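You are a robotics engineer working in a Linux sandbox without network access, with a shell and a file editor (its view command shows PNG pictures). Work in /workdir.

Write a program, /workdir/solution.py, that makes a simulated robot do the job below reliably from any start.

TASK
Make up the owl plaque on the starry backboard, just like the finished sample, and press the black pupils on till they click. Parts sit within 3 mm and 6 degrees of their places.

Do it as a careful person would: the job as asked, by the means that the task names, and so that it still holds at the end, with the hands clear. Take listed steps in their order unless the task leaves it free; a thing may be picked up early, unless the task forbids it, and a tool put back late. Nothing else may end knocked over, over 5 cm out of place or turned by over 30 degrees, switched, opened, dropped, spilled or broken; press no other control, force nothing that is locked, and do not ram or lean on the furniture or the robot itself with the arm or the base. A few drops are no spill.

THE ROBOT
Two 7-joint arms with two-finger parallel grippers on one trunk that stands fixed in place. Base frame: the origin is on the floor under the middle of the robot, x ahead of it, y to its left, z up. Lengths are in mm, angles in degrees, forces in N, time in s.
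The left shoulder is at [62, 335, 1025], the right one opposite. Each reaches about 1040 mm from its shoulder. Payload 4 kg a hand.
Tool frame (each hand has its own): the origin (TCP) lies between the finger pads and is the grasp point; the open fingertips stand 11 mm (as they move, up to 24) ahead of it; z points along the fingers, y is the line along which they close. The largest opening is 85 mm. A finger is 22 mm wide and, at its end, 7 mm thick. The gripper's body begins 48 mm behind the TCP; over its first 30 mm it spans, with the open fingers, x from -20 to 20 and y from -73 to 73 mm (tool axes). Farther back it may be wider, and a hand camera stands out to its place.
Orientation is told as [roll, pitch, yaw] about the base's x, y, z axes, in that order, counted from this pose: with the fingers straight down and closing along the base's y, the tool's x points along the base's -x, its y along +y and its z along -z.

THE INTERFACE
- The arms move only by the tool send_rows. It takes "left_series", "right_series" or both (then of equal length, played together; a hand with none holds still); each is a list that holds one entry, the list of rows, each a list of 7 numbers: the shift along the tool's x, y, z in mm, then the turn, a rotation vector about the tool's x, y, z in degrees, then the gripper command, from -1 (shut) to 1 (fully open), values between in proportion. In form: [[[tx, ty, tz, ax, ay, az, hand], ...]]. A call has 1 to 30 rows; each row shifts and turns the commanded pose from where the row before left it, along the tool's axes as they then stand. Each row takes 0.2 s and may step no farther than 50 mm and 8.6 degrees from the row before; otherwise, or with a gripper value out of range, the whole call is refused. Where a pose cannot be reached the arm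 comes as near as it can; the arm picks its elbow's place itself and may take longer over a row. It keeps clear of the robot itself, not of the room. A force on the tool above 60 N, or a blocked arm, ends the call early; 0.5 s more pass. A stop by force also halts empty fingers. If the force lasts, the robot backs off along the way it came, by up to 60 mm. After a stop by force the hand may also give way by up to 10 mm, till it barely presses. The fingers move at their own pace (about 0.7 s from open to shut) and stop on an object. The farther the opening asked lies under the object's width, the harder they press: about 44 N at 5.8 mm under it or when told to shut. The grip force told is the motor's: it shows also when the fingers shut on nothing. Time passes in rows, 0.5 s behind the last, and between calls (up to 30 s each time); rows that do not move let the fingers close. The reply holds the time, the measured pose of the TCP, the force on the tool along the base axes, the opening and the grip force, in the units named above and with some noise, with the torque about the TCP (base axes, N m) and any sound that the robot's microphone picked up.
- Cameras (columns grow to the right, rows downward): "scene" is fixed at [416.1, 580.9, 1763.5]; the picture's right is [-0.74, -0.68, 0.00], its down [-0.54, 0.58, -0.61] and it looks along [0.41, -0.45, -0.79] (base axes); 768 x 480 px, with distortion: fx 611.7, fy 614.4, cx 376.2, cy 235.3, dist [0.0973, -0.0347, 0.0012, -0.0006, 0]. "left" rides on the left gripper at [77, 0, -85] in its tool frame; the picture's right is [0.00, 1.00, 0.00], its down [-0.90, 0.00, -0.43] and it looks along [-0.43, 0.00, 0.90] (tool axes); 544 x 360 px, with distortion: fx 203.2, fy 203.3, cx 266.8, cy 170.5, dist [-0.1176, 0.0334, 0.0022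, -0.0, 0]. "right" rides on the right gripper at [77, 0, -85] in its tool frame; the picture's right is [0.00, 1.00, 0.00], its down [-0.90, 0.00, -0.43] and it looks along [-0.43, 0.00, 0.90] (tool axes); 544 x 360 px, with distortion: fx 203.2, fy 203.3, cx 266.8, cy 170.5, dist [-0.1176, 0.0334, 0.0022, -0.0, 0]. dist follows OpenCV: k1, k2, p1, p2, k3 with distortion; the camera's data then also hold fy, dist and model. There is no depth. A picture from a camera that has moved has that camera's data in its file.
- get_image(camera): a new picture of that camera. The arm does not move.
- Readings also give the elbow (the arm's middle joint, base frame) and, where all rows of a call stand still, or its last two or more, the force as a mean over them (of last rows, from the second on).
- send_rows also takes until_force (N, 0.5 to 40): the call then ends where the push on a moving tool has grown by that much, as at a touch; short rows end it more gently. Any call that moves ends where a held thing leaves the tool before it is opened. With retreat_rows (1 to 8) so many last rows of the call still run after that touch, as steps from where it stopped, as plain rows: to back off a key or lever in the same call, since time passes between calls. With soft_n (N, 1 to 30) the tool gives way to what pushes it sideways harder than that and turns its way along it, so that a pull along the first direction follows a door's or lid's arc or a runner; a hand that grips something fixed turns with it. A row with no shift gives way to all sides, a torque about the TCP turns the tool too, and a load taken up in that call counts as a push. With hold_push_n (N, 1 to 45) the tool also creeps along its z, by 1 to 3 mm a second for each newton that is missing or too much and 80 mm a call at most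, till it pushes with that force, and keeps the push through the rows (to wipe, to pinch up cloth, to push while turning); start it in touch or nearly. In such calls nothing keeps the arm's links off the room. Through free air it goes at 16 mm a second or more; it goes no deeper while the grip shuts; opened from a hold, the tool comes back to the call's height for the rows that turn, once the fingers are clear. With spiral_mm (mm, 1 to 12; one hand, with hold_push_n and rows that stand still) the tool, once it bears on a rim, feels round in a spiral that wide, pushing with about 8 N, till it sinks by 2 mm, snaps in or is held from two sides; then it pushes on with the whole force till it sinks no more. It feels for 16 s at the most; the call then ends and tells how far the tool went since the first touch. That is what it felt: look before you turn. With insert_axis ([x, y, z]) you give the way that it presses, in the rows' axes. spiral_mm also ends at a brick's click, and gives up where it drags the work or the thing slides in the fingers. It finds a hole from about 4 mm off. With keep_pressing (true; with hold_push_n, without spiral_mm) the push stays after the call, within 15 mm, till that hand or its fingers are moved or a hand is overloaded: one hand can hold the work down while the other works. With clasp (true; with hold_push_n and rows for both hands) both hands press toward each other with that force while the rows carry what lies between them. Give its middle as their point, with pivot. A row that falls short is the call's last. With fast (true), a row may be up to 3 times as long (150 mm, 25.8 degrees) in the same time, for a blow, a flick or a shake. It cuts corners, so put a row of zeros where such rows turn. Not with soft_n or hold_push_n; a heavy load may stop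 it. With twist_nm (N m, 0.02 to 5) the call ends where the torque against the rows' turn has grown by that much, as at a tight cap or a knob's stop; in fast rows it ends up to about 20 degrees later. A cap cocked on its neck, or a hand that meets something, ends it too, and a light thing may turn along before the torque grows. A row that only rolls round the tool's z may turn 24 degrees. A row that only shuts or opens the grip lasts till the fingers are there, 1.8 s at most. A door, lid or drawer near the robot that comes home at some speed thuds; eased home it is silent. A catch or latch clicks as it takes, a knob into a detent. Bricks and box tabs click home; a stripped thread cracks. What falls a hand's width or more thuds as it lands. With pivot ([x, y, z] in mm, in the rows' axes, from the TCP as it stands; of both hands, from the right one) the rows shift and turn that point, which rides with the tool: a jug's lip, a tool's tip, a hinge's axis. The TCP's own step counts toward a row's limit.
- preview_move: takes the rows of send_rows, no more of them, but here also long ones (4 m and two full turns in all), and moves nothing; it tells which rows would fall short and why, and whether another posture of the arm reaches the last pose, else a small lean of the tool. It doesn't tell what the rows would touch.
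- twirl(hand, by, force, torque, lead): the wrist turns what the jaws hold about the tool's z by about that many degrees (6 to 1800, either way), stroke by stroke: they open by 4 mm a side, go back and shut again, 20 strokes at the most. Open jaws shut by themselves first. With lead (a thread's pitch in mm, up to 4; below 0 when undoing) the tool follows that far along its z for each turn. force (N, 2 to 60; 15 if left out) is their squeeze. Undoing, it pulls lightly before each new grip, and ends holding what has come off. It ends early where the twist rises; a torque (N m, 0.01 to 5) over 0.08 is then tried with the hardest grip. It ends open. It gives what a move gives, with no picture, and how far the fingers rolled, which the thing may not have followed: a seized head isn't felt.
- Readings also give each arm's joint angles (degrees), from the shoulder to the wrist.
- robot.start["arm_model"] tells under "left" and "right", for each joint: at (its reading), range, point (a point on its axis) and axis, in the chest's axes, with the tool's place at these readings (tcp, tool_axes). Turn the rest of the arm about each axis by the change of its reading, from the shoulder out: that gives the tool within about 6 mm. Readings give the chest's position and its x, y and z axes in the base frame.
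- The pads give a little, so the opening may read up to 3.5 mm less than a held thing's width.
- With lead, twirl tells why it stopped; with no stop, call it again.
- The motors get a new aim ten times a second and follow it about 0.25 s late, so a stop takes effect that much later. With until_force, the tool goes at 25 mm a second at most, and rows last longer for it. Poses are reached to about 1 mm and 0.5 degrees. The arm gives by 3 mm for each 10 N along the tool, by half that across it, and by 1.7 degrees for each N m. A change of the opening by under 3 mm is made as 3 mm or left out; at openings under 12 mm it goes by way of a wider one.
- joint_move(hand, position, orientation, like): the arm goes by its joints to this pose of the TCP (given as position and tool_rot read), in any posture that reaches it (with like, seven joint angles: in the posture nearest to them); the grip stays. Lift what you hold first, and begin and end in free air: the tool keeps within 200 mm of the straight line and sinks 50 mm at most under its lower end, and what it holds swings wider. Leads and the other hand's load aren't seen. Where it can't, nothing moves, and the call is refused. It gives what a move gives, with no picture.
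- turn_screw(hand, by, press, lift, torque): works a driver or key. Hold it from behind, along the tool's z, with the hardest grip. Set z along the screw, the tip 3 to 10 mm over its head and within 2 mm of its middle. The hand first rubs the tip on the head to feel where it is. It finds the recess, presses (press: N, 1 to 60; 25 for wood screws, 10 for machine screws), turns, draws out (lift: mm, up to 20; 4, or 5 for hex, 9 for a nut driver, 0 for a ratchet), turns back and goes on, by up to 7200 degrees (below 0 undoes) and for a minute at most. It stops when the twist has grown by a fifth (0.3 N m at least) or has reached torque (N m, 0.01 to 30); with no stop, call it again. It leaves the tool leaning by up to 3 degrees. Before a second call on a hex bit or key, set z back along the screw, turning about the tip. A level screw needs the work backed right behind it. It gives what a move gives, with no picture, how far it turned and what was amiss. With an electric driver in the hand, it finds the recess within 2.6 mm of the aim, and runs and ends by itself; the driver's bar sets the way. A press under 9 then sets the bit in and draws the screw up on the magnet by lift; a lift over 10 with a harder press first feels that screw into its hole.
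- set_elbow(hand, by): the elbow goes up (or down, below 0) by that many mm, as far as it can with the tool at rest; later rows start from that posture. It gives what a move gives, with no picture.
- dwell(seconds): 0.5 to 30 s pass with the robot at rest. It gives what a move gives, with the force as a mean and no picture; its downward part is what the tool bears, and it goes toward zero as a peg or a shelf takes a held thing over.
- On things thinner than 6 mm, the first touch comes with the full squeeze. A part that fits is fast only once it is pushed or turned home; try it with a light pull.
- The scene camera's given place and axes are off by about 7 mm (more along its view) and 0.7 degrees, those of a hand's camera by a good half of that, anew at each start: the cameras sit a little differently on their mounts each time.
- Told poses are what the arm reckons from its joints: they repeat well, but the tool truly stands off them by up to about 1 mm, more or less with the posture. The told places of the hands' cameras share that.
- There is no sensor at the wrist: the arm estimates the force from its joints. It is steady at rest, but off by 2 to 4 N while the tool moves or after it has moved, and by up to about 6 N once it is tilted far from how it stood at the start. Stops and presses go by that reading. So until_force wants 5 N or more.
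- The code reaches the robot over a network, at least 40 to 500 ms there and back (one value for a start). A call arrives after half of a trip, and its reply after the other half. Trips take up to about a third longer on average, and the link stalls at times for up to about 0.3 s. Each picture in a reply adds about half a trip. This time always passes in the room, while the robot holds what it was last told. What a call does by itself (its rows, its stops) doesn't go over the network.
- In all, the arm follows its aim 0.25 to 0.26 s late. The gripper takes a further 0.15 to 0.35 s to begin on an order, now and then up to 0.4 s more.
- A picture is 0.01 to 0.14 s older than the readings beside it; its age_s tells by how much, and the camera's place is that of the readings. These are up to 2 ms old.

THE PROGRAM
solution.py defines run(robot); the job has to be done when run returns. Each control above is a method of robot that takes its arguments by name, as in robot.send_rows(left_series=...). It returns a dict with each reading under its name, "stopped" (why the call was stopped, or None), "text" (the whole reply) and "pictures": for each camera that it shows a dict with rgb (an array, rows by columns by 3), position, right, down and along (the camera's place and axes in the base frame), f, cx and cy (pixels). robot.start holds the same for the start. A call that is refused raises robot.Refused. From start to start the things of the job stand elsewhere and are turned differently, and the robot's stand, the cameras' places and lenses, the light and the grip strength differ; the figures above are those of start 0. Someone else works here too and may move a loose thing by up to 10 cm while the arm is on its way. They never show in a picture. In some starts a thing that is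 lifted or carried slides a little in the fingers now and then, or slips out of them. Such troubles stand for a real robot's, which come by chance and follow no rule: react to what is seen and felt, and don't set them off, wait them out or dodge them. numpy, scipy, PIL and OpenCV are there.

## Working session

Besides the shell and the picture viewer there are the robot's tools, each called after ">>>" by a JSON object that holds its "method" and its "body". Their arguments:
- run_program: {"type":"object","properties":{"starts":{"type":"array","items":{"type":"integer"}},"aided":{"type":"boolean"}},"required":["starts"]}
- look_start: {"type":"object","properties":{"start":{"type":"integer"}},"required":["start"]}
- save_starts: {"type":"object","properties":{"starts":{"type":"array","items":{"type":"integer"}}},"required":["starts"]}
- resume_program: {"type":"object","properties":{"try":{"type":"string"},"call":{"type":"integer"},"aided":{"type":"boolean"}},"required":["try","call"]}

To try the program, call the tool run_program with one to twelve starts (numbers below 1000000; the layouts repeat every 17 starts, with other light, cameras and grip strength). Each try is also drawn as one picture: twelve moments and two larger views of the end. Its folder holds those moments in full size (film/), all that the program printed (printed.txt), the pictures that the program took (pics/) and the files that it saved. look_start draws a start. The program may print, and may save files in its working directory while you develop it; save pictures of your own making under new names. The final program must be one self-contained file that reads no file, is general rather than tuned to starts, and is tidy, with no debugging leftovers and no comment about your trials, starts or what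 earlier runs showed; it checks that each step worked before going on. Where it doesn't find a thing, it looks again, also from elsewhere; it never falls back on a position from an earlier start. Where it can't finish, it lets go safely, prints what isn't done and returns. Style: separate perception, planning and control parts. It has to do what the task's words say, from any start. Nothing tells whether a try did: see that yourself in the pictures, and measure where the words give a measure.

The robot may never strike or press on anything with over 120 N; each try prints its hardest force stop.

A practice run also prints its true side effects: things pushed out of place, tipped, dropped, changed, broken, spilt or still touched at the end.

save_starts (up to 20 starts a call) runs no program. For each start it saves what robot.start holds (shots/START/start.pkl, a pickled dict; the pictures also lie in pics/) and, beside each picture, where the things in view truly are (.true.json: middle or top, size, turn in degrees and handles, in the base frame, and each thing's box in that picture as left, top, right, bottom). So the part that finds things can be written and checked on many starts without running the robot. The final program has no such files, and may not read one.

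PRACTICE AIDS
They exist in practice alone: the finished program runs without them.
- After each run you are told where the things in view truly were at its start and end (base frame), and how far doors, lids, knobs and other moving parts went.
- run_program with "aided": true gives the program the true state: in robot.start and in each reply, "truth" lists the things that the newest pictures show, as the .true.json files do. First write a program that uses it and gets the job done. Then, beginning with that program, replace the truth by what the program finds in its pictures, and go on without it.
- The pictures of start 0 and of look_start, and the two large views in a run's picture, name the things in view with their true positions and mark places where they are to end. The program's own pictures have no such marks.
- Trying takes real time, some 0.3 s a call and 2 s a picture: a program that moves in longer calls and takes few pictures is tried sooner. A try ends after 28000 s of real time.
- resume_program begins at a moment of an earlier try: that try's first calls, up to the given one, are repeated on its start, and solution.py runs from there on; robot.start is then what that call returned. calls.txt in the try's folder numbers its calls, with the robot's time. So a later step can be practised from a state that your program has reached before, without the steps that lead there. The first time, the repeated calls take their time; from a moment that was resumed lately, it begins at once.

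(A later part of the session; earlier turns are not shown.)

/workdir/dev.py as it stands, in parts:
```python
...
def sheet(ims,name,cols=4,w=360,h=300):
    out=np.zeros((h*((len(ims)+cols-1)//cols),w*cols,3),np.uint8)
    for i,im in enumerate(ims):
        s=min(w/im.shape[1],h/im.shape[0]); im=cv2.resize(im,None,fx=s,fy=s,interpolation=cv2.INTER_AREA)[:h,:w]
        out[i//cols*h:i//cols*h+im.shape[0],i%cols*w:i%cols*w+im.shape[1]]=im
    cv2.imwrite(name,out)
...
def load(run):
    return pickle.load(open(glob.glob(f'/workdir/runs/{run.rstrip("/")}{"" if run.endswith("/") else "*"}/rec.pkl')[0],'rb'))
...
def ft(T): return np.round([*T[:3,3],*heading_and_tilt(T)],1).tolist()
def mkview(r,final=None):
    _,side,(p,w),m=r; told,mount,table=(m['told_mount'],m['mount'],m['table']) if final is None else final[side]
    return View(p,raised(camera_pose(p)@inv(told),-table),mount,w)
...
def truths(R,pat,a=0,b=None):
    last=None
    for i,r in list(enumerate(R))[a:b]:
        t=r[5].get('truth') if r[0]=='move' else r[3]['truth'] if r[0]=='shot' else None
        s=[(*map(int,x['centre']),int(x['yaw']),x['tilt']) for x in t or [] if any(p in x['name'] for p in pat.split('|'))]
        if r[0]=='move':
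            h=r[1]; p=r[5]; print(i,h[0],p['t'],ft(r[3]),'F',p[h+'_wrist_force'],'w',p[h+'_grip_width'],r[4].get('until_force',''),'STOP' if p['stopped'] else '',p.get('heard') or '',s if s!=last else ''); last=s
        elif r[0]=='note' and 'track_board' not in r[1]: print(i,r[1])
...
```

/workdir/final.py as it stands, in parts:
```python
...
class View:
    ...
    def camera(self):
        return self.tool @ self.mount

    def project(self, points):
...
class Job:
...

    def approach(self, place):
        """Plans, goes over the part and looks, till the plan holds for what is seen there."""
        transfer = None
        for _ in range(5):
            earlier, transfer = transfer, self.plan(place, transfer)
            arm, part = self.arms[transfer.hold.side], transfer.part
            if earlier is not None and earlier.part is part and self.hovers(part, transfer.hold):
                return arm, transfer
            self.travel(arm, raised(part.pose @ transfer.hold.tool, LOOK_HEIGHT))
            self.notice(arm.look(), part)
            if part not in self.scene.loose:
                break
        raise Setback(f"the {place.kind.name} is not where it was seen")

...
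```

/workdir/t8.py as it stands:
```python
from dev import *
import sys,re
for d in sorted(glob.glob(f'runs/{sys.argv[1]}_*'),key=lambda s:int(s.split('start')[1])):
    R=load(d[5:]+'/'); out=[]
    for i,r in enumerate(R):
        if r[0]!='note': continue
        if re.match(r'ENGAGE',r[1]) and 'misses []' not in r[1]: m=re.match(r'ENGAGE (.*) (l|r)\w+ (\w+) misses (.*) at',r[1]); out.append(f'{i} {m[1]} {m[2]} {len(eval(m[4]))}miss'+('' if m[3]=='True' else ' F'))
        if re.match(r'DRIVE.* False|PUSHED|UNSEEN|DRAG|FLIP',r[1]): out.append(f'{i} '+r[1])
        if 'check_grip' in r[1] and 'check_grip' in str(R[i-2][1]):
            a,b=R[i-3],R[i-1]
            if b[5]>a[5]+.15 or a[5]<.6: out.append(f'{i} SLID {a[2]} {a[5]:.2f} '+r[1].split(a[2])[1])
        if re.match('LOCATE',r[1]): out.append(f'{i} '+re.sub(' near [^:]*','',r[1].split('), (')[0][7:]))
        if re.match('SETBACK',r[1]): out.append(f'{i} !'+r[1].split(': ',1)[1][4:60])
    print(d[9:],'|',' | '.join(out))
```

>>> {"method": "run_program", "body": {"starts": [0,4,6,8,9,11,13,14,16], "aided": true}}

```text
start 0: the program ran to its end; ended at 608 s after 296 calls; force stops 0; side effects: none; picture: runs/014_start0/film.png
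truly, at the start (base frame, mm): starry backboard middle [755.0, -91.0, 777.0], turned -89.0 degrees; wooden branch middle [750.0, 210.0, 764.0], turned 169.0 degrees; wooden owl body middle [795.0, 51.0, 764.0], turned -165.0 degrees; wooden owl head middle [749.0, -255.0, 770.0], turned -164.0 degrees; wooden owl wing middle [705.0, 49.0, 764.0], turned 17.0 degrees; wooden owl wing middle [642.0, -259.0, 764.0], turned 46.0 degrees; wooden owl feet middle [755.0, -364.0, 764.0], turned 110.0 degrees; wooden heart middle [685.0, 133.0, 764.0], turned 151.0 degrees; wooden owl beak middle [623.0, -332.0, 764.0], turned 172.0 degrees; wooden eye disc middle [747.0, 332.0, 764.0], turned -26.0 degrees; wooden eye disc middle [703.0, -449.0, 764.0], turned 162.0 degrees; pupil button middle [763.0, 270.0, 766.0], turned 98.0 degrees; pupil button middle [632.0, -379.0, 766.0], turned 88.0 degrees
truly, at the end (base frame, mm): starry backboard middle [755.0, -94.0, 777.0], turned -90.0 degrees; wooden branch middle [674.0, -95.0, 773.0], turned 90.0 degrees; wooden owl body middle [727.0, -94.0, 773.0], turned -90.0 degrees; wooden owl head middle [804.0, -93.0, 779.0], turned -90.0 degrees; wooden owl wing middle [727.0, -141.0, 773.0], turned -82.0 degrees; wooden owl wing middle [727.0, -46.0, 773.0], turned -98.0 degrees; wooden owl feet middle [674.0, -95.0, 782.0], turned 90.0 degrees; wooden heart middle [727.0, -94.0, 782.0], turned -90.0 degrees; wooden owl beak middle [778.0, -94.0, 782.0], turned -91.0 degrees; wooden eye disc middle [802.0, -116.0, 782.0], turned -10.0 degrees; wooden eye disc middle [802.0, -72.0, 782.0], turned -150.0 degrees; pupil button middle [802.0, -116.0, 794.0], turned 36.0 degrees; pupil button middle [802.0, -72.0, 794.0],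 turned 53.0 degrees
The owl plaque is complete.
cpu 23 s, sim 608 s, 77 pictures

start 4: the program ran to its end; ended at 510 s after 292 calls; force stops 0; side effects: none; picture: runs/014_start4/film.png
truly, at the start (base frame, mm): starry backboard middle [661.0, -5.0, 777.0], turned -92.0 degrees; wooden branch middle [640.0, 308.0, 764.0], turned 67.0 degrees; wooden owl body middle [701.0, 159.0, 764.0], turned -69.0 degrees; wooden owl head middle [717.0, -161.0, 770.0], turned -82.0 degrees; wooden owl wing middle [552.0, 405.0, 764.0], turned 10.0 degrees; wooden owl wing middle [528.0, -226.0, 764.0], turned 1.0 degrees; wooden owl feet middle [586.0, -292.0, 764.0], turned 8.0 degrees; wooden heart middle [602.0, 177.0, 764.0], turned -93.0 degrees; wooden owl beak middle [593.0, -211.0, 764.0], turned 72.0 degrees; wooden eye disc middle [530.0, 131.0, 764.0], turned -147.0 degrees; wooden eye disc middle [608.0, -412.0, 764.0], turned 151.0 degrees; pupil button middle [713.0, 344.0, 766.0], turned 51.0 degrees; pupil button middle [514.0, -75.0, 766.0], turned 88.0 degrees
truly, at the end (base frame, mm): starry backboard middle [662.0, -5.0, 777.0], turned -93.0 degrees; wooden branch middle [581.0, 0.0, 773.0], turned -93.0 degrees; wooden owl body middle [633.0, -3.0, 773.0], turned -93.0 degrees; wooden owl head middle [711.0, -8.0, 779.0], turned -93.0 degrees; wooden owl wing middle [637.0, 43.0, 773.0], turned -101.0 degrees; wooden owl wing middle [632.0, -50.0, 773.0], turned -85.0 degrees; wooden owl feet middle [581.0, -1.0, 782.0], turned 87.0 degrees; wooden heart middle [634.0, -3.0, 782.0], turned -93.0 degrees; wooden owl beak middle [685.0, -6.0, 782.0], turned -93.0 degrees; wooden eye disc middle [710.0, 14.0, 782.0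], turned -166.0 degrees; wooden eye disc middle [708.0, -30.0, 782.0], turned -115.0 degrees; pupil button middle [710.0, 15.0, 794.0], turned 21.0 degrees; pupil button middle [708.0, -29.0, 794.0], turned 127.0 degrees
The owl plaque is complete.
cpu 28 s, sim 510 s, 75 pictures

start 6: the program ran to its end; ended at 566 s after 311 calls; force stops 0; side effects: none; picture: runs/014_start6/film.png
truly, at the start (base frame, mm): starry backboard middle [658.0, -71.0, 777.0], turned -88.0 degrees; wooden branch middle [544.0, 224.0, 764.0], turned 99.0 degrees; wooden owl body middle [710.0, 237.0, 764.0], turned -171.0 degrees; wooden owl head middle [714.0, -228.0, 770.0], turned -93.0 degrees; wooden owl wing middle [630.0, 80.0, 764.0], turned 86.0 degrees; wooden owl wing middle [619.0, -249.0, 764.0], turned 116.0 degrees; wooden owl feet middle [635.0, -504.0, 764.0], turned -170.0 degrees; wooden heart middle [512.0, -115.0, 764.0], turned -75.0 degrees; wooden owl beak middle [549.0, -341.0, 764.0], turned 54.0 degrees; wooden eye disc middle [503.0, 67.0, 764.0], turned 84.0 degrees; wooden eye disc middle [676.0, -353.0, 764.0], turned -153.0 degrees; pupil button middle [611.0, 306.0, 766.0], turned -162.0 degrees; pupil button middle [749.0, -357.0, 766.0], turned -112.0 degrees; finished owl sample middle [802.0, -508.0, 856.0], turned -105.0 degrees; weighing bowl middle [835.0, -320.0, 783.0], turned -90.0 degrees; bag of carded green buttons middle [842.0, 135.0, 765.0], turned -76.0 degrees
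truly, at the end (base frame, mm): starry backboard middle [679.0, -94.0, 777.0], turned -89.0 degrees; wooden branch middle [598.0, -95.0, 773.0], turned 91.0 degrees; wooden owl body middle [650.0, -95.0, 773.0], turned -90.0 degrees; wooden owl head middle [727.0, -93.0, 779.0], turned -89.0 degrees; wooden owl wing middle [650.0, -48.0, 773.0], turned -98.0 degrees; wooden owl wing middle [651.0, -141.0, 773.0], turned -81.0 degrees; wooden owl feet middle [598.0, -95.0, 782.0], turned -89.0 degrees; wooden heart middle [650.0, -94.0, 782.0], turned -89.0 degrees; wooden owl beak middle [702.0, -94.0, 782.0], turned -89.0 degrees; wooden eye disc middle [726.0, -116.0, 782.0], turned 129.0 degrees; wooden eye disc middle [725.0, -72.0, 782.0], turned -141.0 degrees; pupil button middle [726.0, -72.0, 794.0], turned -130.0 degrees; pupil button middle [726.0, -116.0, 794.0], turned 128.0 degrees
Setback: the fingers met something over the pupil.
The owl plaque is complete.
cpu 27 s, sim 566 s, 81 pictures

start 8: the program ran to its end; ended at 601 s after 293 calls; force stops 0; side effects: none; picture: runs/014_start8/film.png
truly, at the start (base frame, mm): starry backboard middle [604.0, -25.0, 777.0], turned -102.0 degrees; wooden branch middle [452.0, 0.0, 764.0], turned 97.0 degrees; wooden owl body middle [639.0, 223.0, 764.0], turned -145.0 degrees; wooden owl head middle [637.0, -182.0, 770.0], turned 3.0 degrees; wooden owl wing middle [562.0, 378.0, 764.0], turned -102.0 degrees; wooden owl wing middle [508.0, -172.0, 764.0], turned -165.0 degrees; wooden owl feet middle [580.0, -409.0, 764.0], turned -146.0 degrees; wooden heart middle [497.0, 172.0, 764.0], turned 84.0 degrees; wooden owl beak middle [596.0, -346.0, 764.0], turned 24.0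 degrees; wooden eye disc middle [488.0, 242.0, 764.0], turned 23.0 degrees; wooden eye disc middle [487.0, -292.0, 764.0], turned -115.0 degrees; pupil button middle [524.0, 309.0, 766.0], turned -141.0 degrees; pupil button middle [573.0, -287.0, 766.0], turned -105.0 degrees; cream gift card middle [785.0, 40.0, 760.0], turned -76.0 degrees; bag of carded green buttons middle [792.0, 185.0, 765.0], turned -76.0 degrees; weighing bowl middle [785.0, -270.0, 783.0], turned -90.0 degrees
truly, at the end (base frame, mm): starry backboard middle [604.0, -25.0, 777.0], turned -103.0 degrees; wooden branch middle [525.0, -7.0, 773.0], turned 77.0 degrees; wooden owl body middle [576.0, -18.0, 773.0], turned -103.0 degrees; wooden owl head middle [651.0, -36.0, 779.0], turned -102.0 degrees; wooden owl wing middle [588.0, 27.0, 773.0], turned -111.0 degrees; wooden owl wing middle [566.0, -64.0, 773.0], turned -95.0 degrees; wooden owl feet middle [525.0, -7.0, 782.0], turned -103.0 degrees; wooden heart middle [576.0, -19.0, 782.0], turned -103.0 degrees; wooden owl beak middle [626.0, -31.0, 782.0], turned -102.0 degrees; wooden eye disc middle [645.0, -57.0, 782.0], turned 44.0 degrees; wooden eye disc middle [654.0, -15.0, 782.0], turned -65.0 degrees; pupil button middle [645.0, -57.0, 794.0], turned -95.0 degrees; pupil button middle [655.0, -14.0, 794.0], turned -106.0 degrees
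The owl plaque is complete.
cpu 28 s, sim 600 s, 75 pictures

start 9: the program ran to its end; ended at 1495 s after 873 calls; force stops 0; side effects: none; picture: runs/014_start9/film.png
truly, at the start (base frame, mm): starry backboard middle [713.0, -66.0, 777.0], turned -88.0 degrees; wooden branch middle [606.0, 75.0, 764.0], turned 11.0 degrees; wooden owl body middle [736.0, 102.0, 764.0], turned -168.0 degrees; wooden owl head middle [738.0, -251.0, 770.0], turned -85.0 degrees; wooden owl wing middle [616.0, 316.0, 764.0], turned 62.0 degrees; wooden owl wing middle [632.0, -238.0, 764.0], turned 175.0 degrees; wooden owl feet middle [615.0, -466.0, 764.0], turned 118.0 degrees; wooden heart middle [581.0, 171.0, 764.0], turned 30.0 degrees; wooden owl beak middle [580.0, -235.0, 764.0], turned -33.0 degrees; wooden eye disc middle [653.0, 197.0, 764.0], turned 161.0 degrees; wooden eye disc middle [638.0, -333.0, 764.0], turned -70.0 degrees; pupil button middle [693.0, 271.0, 766.0], turned -64.0 degrees; pupil button middle [760.0, -367.0, 766.0], turned 0.0 degrees; bag of carded green buttons middle [892.0, 135.0, 765.0], turned -76.0 degrees; cream gift card middle [885.0, -10.0, 760.0], turned -76.0 degrees
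truly, at the end (base frame, mm): starry backboard middle [713.0, -66.0, 777.0], turned -88.0 degrees; wooden branch middle [632.0, -69.0, 773.0], turned 92.0 degrees; wooden owl body middle [736.0, 102.0, 764.0], turned -168.0 degrees; wooden owl head middle [761.0, -65.0, 779.0], turned -88.0 degrees; wooden owl wing middle [680.0, -96.0, 773.0], turned -94.0 degrees; wooden owl wing middle [683.0, -20.0, 773.0], turned -96.0 degrees; wooden owl feet middle [632.0, -68.0, 782.0], turned 92.0 degrees; wooden heart middle [581.0, 171.0, 764.0], turned 30.0 degrees; wooden owl beak middle [736.0, -66.0, 782.0], turned -88.0 degrees; wooden eye disc middle [761.0, -86.0, 782.0], turned 69.0 degrees; wooden eye disc middle [759.0, -43.0, 782.0], turned -5.0 degrees; pupil button middle [611.0, 55.0, 766.0], turned -171.0 degrees; pupil button middle [759.0, -43.0, 794.0], turned 32.0 degrees
Setback: the wing slipped out of the fingers.
Setback: there is no way to take the wing.
Setback: there is no way to take the wing.
Setback: the head slipped out of the fingers.
Setback: there is no way to take the wing.
Setback: there is no way to take the wing.
Setback: there is no way to take the wing.
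Setback: there is no way to take the wing.
Setback: there is no way to take the wing.
Setback: the pupil slipped out of the fingers.
Setback: the right pupil would not go on the pegs.
Setback: the right pupil would not go on the pegs.
Setback: the right pupil would not go on the pegs.
Setback: the right pupil would not go on the pegs.
Setback: the right pupil would not go on the pegs.
Setback: the right pupil would not go on the pegs.
Setback: the right pupil would not go on the pegs.
Not done: right wing, body, heart, right pupil.
cpu 43 s, sim 1495 s, 139 pictures

start 11: the program ran to its end; ended at 601 s after 304 calls; force stops 0; side effects: none; picture: runs/014_start11/film.png
truly, at the start (base frame, mm): starry backboard middle [592.0, -82.0, 777.0], turned -92.0 degrees; wooden branch middle [532.0, 218.0, 764.0], turned 92.0 degrees; wooden owl body middle [619.0, 205.0, 764.0], turned 30.0 degrees; wooden owl head middle [651.0, -249.0, 770.0], turned -179.0 degrees; wooden owl wing middle [456.0, 3.0, 764.0], turned 176.0 degrees; wooden owl wing middle [505.0, -224.0, 764.0], turned 139.0 degrees; wooden owl feet middle [557.0, -314.0, 764.0], turned -5.0 degrees; wooden heart middle [539.0, 107.0, 764.0], turned 73.0 degrees; wooden owl beak middle [588.0, -475.0, 764.0], turned -22.0 degrees; wooden eye disc middle [646.0, 66.0, 764.0], turned -25.0 degrees; wooden eye disc middle [527.0, -418.0, 764.0], turned -61.0 degrees; pupil button middle [688.0, 328.0, 766.0], turned -155.0 degrees; pupil button middle [629.0, -404.0, 766.0], turned -139.0 degrees
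truly, at the end (base frame, mm): starry backboard middle [594.0, -86.0, 777.0], turned -92.0 degrees; wooden branch middle [513.0, -84.0, 773.0], turned 88.0 degrees; wooden owl body middle [565.0, -85.0, 773.0], turned 90.0 degrees; wooden owl head middle [643.0, -87.0, 779.0], turned -92.0 degrees; wooden owl wing middle [568.0, -39.0, 773.0], turned -100.0 degrees; wooden owl wing middle [564.0, -132.0, 773.0], turned -84.0 degrees; wooden owl feet middle [514.0, -84.0, 782.0], turned -92.0 degrees; wooden heart middle [566.0, -85.0, 782.0], turned -92.0 degrees; wooden owl beak middle [617.0, -86.0, 782.0], turned -91.0 degrees; wooden eye disc middle [641.0, -110.0, 782.0], turned 30.0 degrees; wooden eye disc middle [642.0, -66.0, 782.0], turned -18.0 degrees; pupil button middle [641.0, -109.0, 794.0], turned 172.0 degrees; pupil button middle [642.0, -65.0, 794.0], turned -128.0 degrees
The owl plaque is complete.
cpu 28 s, sim 600 s, 73 pictures

start 13: the program ran to its end; ended at 519 s after 283 calls; force stops 0; side effects: none; picture: runs/014_start13/film.png
truly, at the start (base frame, mm): starry backboard middle [540.0, 30.0, 777.0], turned 176.0 degrees; wooden branch middle [640.0, 449.0, 764.0], turned -6.0 degrees; wooden owl body middle [576.0, 279.0, 764.0], turned -3.0 degrees; wooden owl head middle [563.0, -189.0, 770.0], turned -82.0 degrees; wooden owl wing middle [699.0, 67.0, 764.0], turned 53.0 degrees; wooden owl wing middle [674.0, -269.0, 764.0], turned -168.0 degrees; wooden owl feet middle [702.0, -98.0, 764.0], turned -57.0 degrees; wooden heart middle [734.0, -14.0, 764.0], turned 94.0 degrees; wooden owl beak middle [474.0, -164.0, 764.0], turned 172.0 degrees; wooden eye disc middle [512.0, 372.0, 764.0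], turned 54.0 degrees; wooden eye disc middle [593.0, -300.0, 764.0], turned -169.0 degrees; pupil button middle [540.0, 446.0, 766.0], turned -22.0 degrees; pupil button middle [481.0, -308.0, 766.0], turned -163.0 degrees; weighing bowl middle [785.0, -220.0, 783.0], turned -90.0 degrees; finished owl sample middle [775.0, -422.0, 856.0], turned -111.0 degrees; bag of carded green buttons middle [792.0, 235.0, 765.0], turned -76.0 degrees
truly, at the end (base frame, mm): starry backboard middle [576.0, 88.0, 777.0], turned 174.0 degrees; wooden branch middle [584.0, 168.0, 773.0], turned -6.0 degrees; wooden owl body middle [580.0, 116.0, 773.0], turned -6.0 degrees; wooden owl head middle [571.0, 39.0, 779.0], turned 174.0 degrees; wooden owl wing middle [626.0, 112.0, 773.0], turned 166.0 degrees; wooden owl wing middle [533.0, 121.0, 773.0], turned -177.0 degrees; wooden owl feet middle [584.0, 169.0, 782.0], turned -5.0 degrees; wooden heart middle [579.0, 116.0, 782.0], turned 173.0 degrees; wooden owl beak middle [573.0, 65.0, 782.0], turned 175.0 degrees; wooden eye disc middle [593.0, 39.0, 782.0], turned 18.0 degrees; wooden eye disc middle [550.0, 44.0, 782.0], turned -144.0 degrees; pupil button middle [550.0, 43.0, 794.0], turned -74.0 degrees; pupil button middle [593.0, 39.0, 794.0], turned -127.0 degrees
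The owl plaque is complete.
cpu 30 s, sim 519 s, 75 pictures

start 14: the program ran to its end; ended at 476 s after 280 calls; force stops 0; side effects: none; picture: runs/014_start14/film.png
truly, at the start (base frame, mm): starry backboard middle [600.0, -70.0, 777.0], turned -90.0 degrees; wooden branch middle [642.0, 342.0, 764.0], turned 140.0 degrees; wooden owl body middle [513.0, 357.0, 764.0], turned 141.0 degrees; wooden owl head middle [602.0, -491.0, 770.0], turned 0.0 degrees; wooden owl wing middle [570.0, 154.0, 764.0], turned -117.0 degrees; wooden owl wing middle [655.0, -212.0, 764.0], turned -7.0 degrees; wooden owl feet middle [580.0, -309.0, 764.0], turned 23.0 degrees; wooden heart middle [540.0, 72.0, 764.0], turned -35.0 degrees; wooden owl beak middle [659.0, -375.0, 764.0], turned -75.0 degrees; wooden eye disc middle [663.0, 247.0, 764.0], turned 44.0 degrees; wooden eye disc middle [575.0, -230.0, 764.0], turned -32.0 degrees; pupil button middle [599.0, 45.0, 766.0], turned 128.0 degrees; pupil button middle [538.0, -370.0, 766.0], turned 120.0 degrees; finished owl sample middle [787.0, -527.0, 856.0], turned -98.0 degrees; weighing bowl middle [785.0, -320.0, 783.0], turned -90.0 degrees; bag of carded green buttons middle [792.0, 135.0, 765.0], turned -76.0 degrees
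truly, at the end (base frame, mm): starry backboard middle [546.0, -67.0, 777.0], turned -92.0 degrees; wooden branch middle [464.0, -63.0, 773.0], turned 88.0 degrees; wooden owl body middle [516.0, -65.0, 773.0], turned 88.0 degrees; wooden owl head middle [595.0, -67.0, 779.0], turned -92.0 degrees; wooden owl wing middle [519.0, -18.0, 773.0], turned -100.0 degrees; wooden owl wing middle [517.0, -113.0, 773.0], turned -84.0 degrees; wooden owl feet middle [465.0, -64.0, 782.0], turned 88.0 degrees; wooden heart middle [517.0, -65.0, 782.0], turned -92.0 degrees; wooden owl beak middle [569.0, -67.0, 782.0], turned -91.0 degrees; wooden eye disc middle [592.0, -90.0, 782.0], turned -10.0 degrees; wooden eye disc middle [594.0, -46.0, 782.0], turned -19.0 degrees; pupil button middle [593.0, -46.0, 794.0], turned 128.0 degrees; pupil button middle [592.0, -90.0, 794.0], turned 147.0 degrees
The owl plaque is complete.
cpu 29 s, sim 476 s, 74 pictures

start 16: the program ran to its end; ended at 681 s after 343 calls; force stops 0; side effects: none; picture: runs/014_start16/film.png
truly, at the start (base frame, mm): starry backboard middle [600.0, 80.0, 777.0], turned -90.0 degrees; wooden branch middle [687.0, 436.0, 764.0], turned -92.0 degrees; wooden owl body middle [647.0, 224.0, 764.0], turned -72.0 degrees; wooden owl head middle [654.0, -104.0, 770.0], turned 109.0 degrees; wooden owl wing middle [644.0, 324.0, 764.0], turned 111.0 degrees; wooden owl wing middle [544.0, -152.0, 764.0], turned -48.0 degrees; wooden owl feet middle [582.0, -253.0, 764.0], turned 163.0 degrees; wooden heart middle [456.0, 310.0, 764.0], turned -35.0 degrees; wooden owl beak middle [526.0, -35.0, 764.0], turned 170.0 degrees; wooden eye disc middle [556.0, 226.0, 764.0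], turned 90.0 degrees; wooden eye disc middle [462.0, 130.0, 764.0], turned 18.0 degrees; pupil button middle [526.0, 498.0, 766.0], turned 22.0 degrees; pupil button middle [623.0, -206.0, 766.0], turned 80.0 degrees; finished owl sample middle [776.0, -350.0, 856.0], turned -117.0 degrees; weighing bowl middle [785.0, -170.0, 783.0], turned -90.0 degrees
truly, at the end (base frame, mm): starry backboard middle [604.0, 76.0, 777.0], turned -90.0 degrees; wooden branch middle [523.0, 76.0, 773.0], turned -90.0 degrees; wooden owl body middle [575.0, 75.0, 773.0], turned -90.0 degrees; wooden owl head middle [653.0, 76.0, 779.0], turned -90.0 degrees; wooden owl wing middle [576.0, 29.0, 773.0], turned -82.0 degrees; wooden owl wing middle [576.0, 122.0, 773.0], turned -98.0 degrees; wooden owl feet middle [523.0, 76.0, 782.0], turned 90.0 degrees; wooden heart middle [575.0, 75.0, 782.0], turned -89.0 degrees; wooden owl beak middle [627.0, 75.0, 782.0], turned -90.0 degrees; wooden eye disc middle [651.0, 98.0, 782.0], turned 114.0 degrees; wooden eye disc middle [651.0, 54.0, 782.0], turned 6.0 degrees; pupil button middle [651.0, 98.0, 794.0], turned -4.0 degrees; pupil button middle [651.0, 54.0, 794.0], turned 97.0 degrees
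The owl plaque is complete.
cpu 32 s, sim 681 s, 78 pictures
```

```bash
cd /workdir && python3 t8.py 014 | cut -c1-1500; python3 - <<'E'
from dev import *
for s in (6,13,14,16,11):
    R=load(f'014_start{s}/'); last=None
    for i,r in enumerate(R):
        t=r[5].get('truth') if r[0]=='move' else r[3]['truth'] if r[0]=='shot' else None
        b=[x for x in t or [] if 'backboard' in x['name']]
        if b:
            c=np.array(b[0]['centre'][:2])
            if last is not None and norm(c-last)>2.9: print(s,i,r[0],last,c,ft(r[3]) if r[0]=='move' else '',r[4] if r[0]=='move' else '')
            last=c
E
```

```text
start0 | 252 PUSHED body
start4 | 240 PUSHED body | 416 PUSHED right eye disc
start6 | 266 PUSHED body | 472 !fingers met something over the pupil
start8 | 242 PUSHED body | 421 PUSHED right eye disc
start9 | 120 !wing slipped out of the fingers | 133 wing: [([683.5, -95.6, 9.0, -94.0], 1, 1.0 | 134 !e is no way to take the wing | 143 wing: [([683.3, -95.6, 8.1, -93.9], 0, 1.0 | 144 !e is no way to take the wing | 153 wing: [([683.3, -95.3, 8.7, -93.9], 2, 1.0 | 194 !head slipped out of the fingers | 206 head: [([736.4, -252.3, -0.6, -85.2], 0, 0.97 | 251 SLID feet 0.40  0.99 d=[-2.34, -0.02, -2.4, 0.11, -0.58, -0.41] | 288 PUSHED feet | 337 SLID eye disc 0.79  0.98 d=[-1.58, -0.08, -0.24, 0.15, -6.11, 0.29] | 382 !e is no way to take the wing | 391 wing: [([681.6, -96.0, 8.1, -94.4], 1, 1.0 | 392 !e is no way to take the wing | 401 wing: [([681.7, -95.9, 8.7, -94.4], 2, 1.0 | 402 !e is no way to take the wing | 411 wing: [([681.5, -95.8, 8.6, -94.4], 1, 1.0 | 412 !e is no way to take the wing | 421 wing: [([681.8, -96.1, 8.6, -94.4], 0, 1.0 | 422 !e is no way to take the wing | 431 wing: [([681.7, -95.8, 9.1, -94.4], 2, 1.0 | 474 !pupil slipped out of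 the fingers | 486 pupil: [([713.2, 59.6, 3.4, 2.1], 6, 0.99 | 533 right pupil r 3miss F | 551 right pupil r 6miss F | 573 right pupil r 9miss F | 596 right pupil r 12miss F | 597 !right pupil would not go on the pegs | 634 right pupil r 3miss F | 660 right pupil r 6miss F | 683 right pupil r 9miss F | 705 right pupil r 12miss F | 706 !right pupil would not go on the pegs | 745 right pupil r 3miss F | 767 right pupil r 6miss F | 793 right pupil r 9miss F | 815 right pupil r 12miss F | 816 !right pupil would not go on the peg
start11 | 209 SLID body 0.61  0.87 d=[1.07, -0.1, -1.14, -0.51, 0.47, -4.75] | 219 body l 1miss | 247 PUSHED body | 480 right pupil l 2miss
start13 | 242 PUSHED body
start14 | 243 PUSHED body
start16 | 109 PUSHED left wing | 249 body l 1miss | 275 PUSHED body | 370 beak l 3miss F | 387 beak l 5miss | 431 left eye disc l 1miss | 468 right eye disc l 1miss | 504 left pupil l 1miss
6 39 move [658. -71.] [678. -94.] [618.1, -90.0, 70.6, 23.9, 0.0] {}
13 29 move [540.  30.] [575.  86.] [657.7, -39.5, 70.5, 26.4, -0.0] {}
14 35 move [600. -70.] [546. -69.] [563.0, -85.4, 130.2, 26.4, -0.1] {}
```

View /workdir/runs/014_start9/film.png

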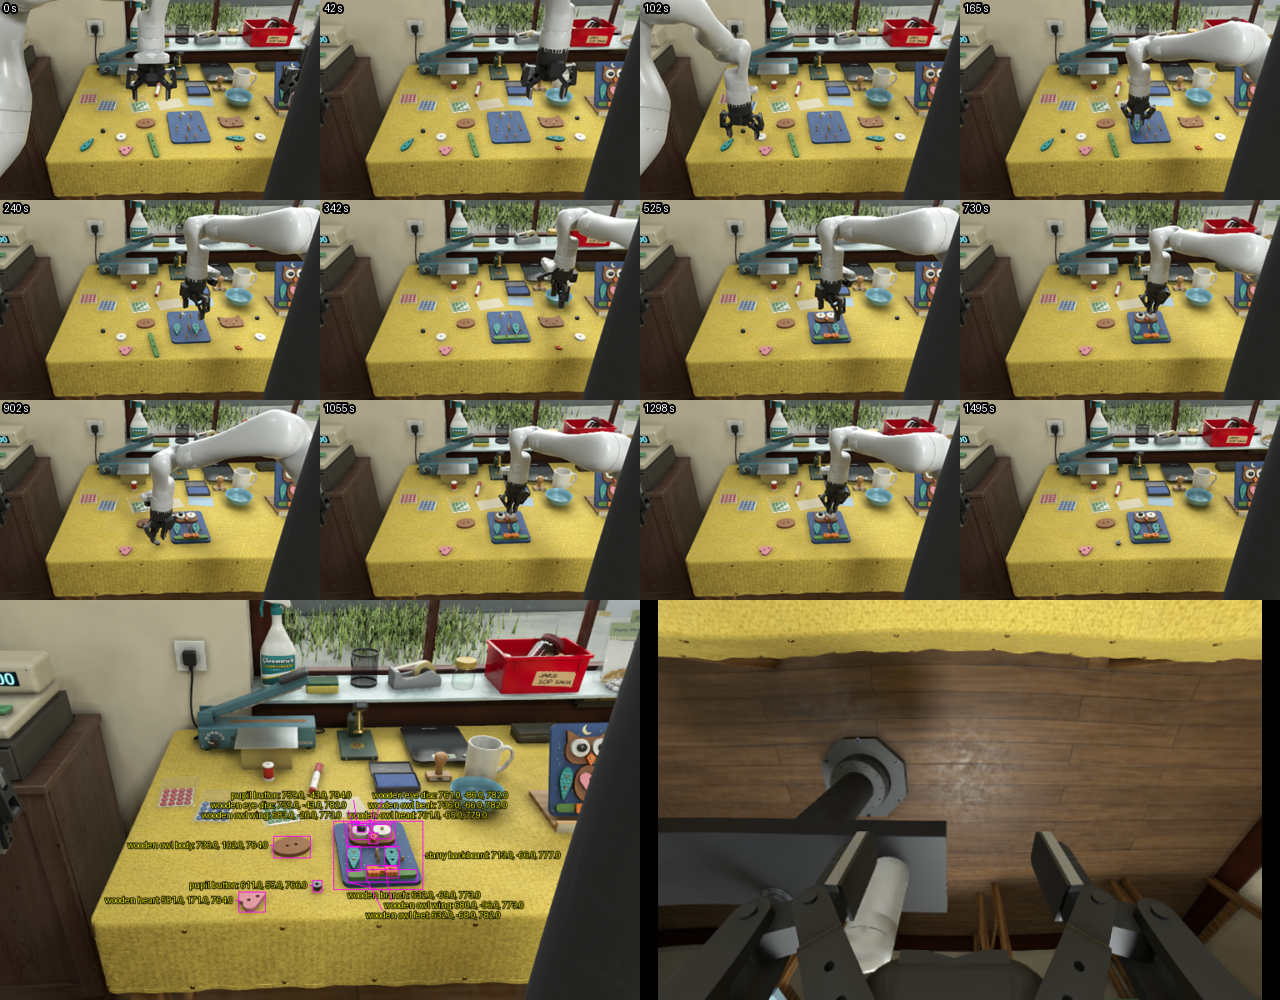

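```bash
cd /workdir && python3 - <<'E'
from dev import *
R=load('014_start9/'); truths(R,'pupil',466,484)
ims=[]
def crop(r,p,rad=16):
    v=mkview(r); c=v.project(np.array([p],float))[0]; s=rad*203/norm(v.camera[:3,3]-p); lo=np.int32(c-s); hi=np.int32(c+s)+1
    im=v.rgb[max(lo[1],0):hi[1],max(lo[0],0):hi[0],::-1]; im=np.uint8(255*(im/255)**.6)
    return cv2.resize(im,(200,200),interpolation=cv2.INTER_CUBIC)
for i,r in enumerate(R):
    if r[0]=='shot' and 474<i<640:
        t=[x for x in r[3]['truth'] if 'pupil' in x['name'] and abs(x['centre'][0]-759)+abs(x['centre'][1]+43)>6]
        if t and len(ims)<16: im=crop(r,np.array(t[0]['centre'])-[0,0,760]); cv2.putText(im,'%d t%d'%(i,t[0]['tilt']),(2,16),0,.6,(255,255,255),2); ims.append(im)
ims=ims[:8]+ims[-4:]
R=load('012_start11/')
for r in [r for r in R[550:] if r[0]=='shot'][:4]: ims.append(crop(r,np.array([663,-126,24.])))
for s in(0,4,6,8,11,13,14,16):
    R=load(f'014_start{s}/'); r=[r for r in R if r[0]=='shot' and r[3]['by'][1]=='approach'][-1]; p=[T for n,T in r[3]['scene']['loose'] if n=='pupil'][0]; ims.append(crop(r,p[:3,3]+[0,0,6]))
sheet(ims,'v/a.png',8,200,200)
E
```

```text
467 PLAN right pupil left at [694.1, 270.6, 0.0, 2.8] w18 head/tilt [-42.0, 24.0] cost 3.0 stop None
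468 l 626.2 [691.3, 273.6, 45.4, -42.4, 24.1] F [0.7, 1.1, 0.5] w 33.5    [(693, 271, 766, -64, 0), (758, -44, 794, 32, 0)]
469 l 628.2 [691.1, 273.2, 28.6, -42.4, 24.1] F [0.2, 1.5, 0.5] w 33.5 6.0   
470 l 629.6 [691.2, 273.4, 28.8, -42.4, 24.1] F [0.1, 1.6, 0.5] w 17.6    [(693, 271, 766, -65, 0), (758, -44, 794, 32, 0)]
473   fit see_grip pupil 1.00 d=[-0.4, 0.47, -0.24, 0.0, 0.04, 0.6]
474 SETBACK in seat: the pupil slipped out of the fingers
475 l 635.4 [742.3, -3.8, 75.1, -32.6, 23.8] F [-1.3, 0.2, 0.8] w 8.0    [(712, 60, 766, -103, 180), (758, -44, 794, 32, 0)]
476 l 637.0 [741.9, -3.5, 95.2, -32.6, 23.8] F [-0.6, 1.0, 0.8] w 8.0    
477 l 638.8 [742.4, -3.4, 130.6, -32.7, 23.9] F [-0.9, 0.8, 1.0] w 84.8    
478 l 643.2 [702.2, 65.0, 109.2, -106.3, 0.0] F [1.2, -1.2, 0.8] w 84.8    
480 l 647.9 [681.0, 27.8, 129.7, -26.6, 11.8] F [0.1, 0.5, 0.5] w 84.8    
482 l 652.6 [663.8, -13.7, 110.8, 53.5, 0.1] F [0.0, -0.2, 1.0] w 84.8    
```

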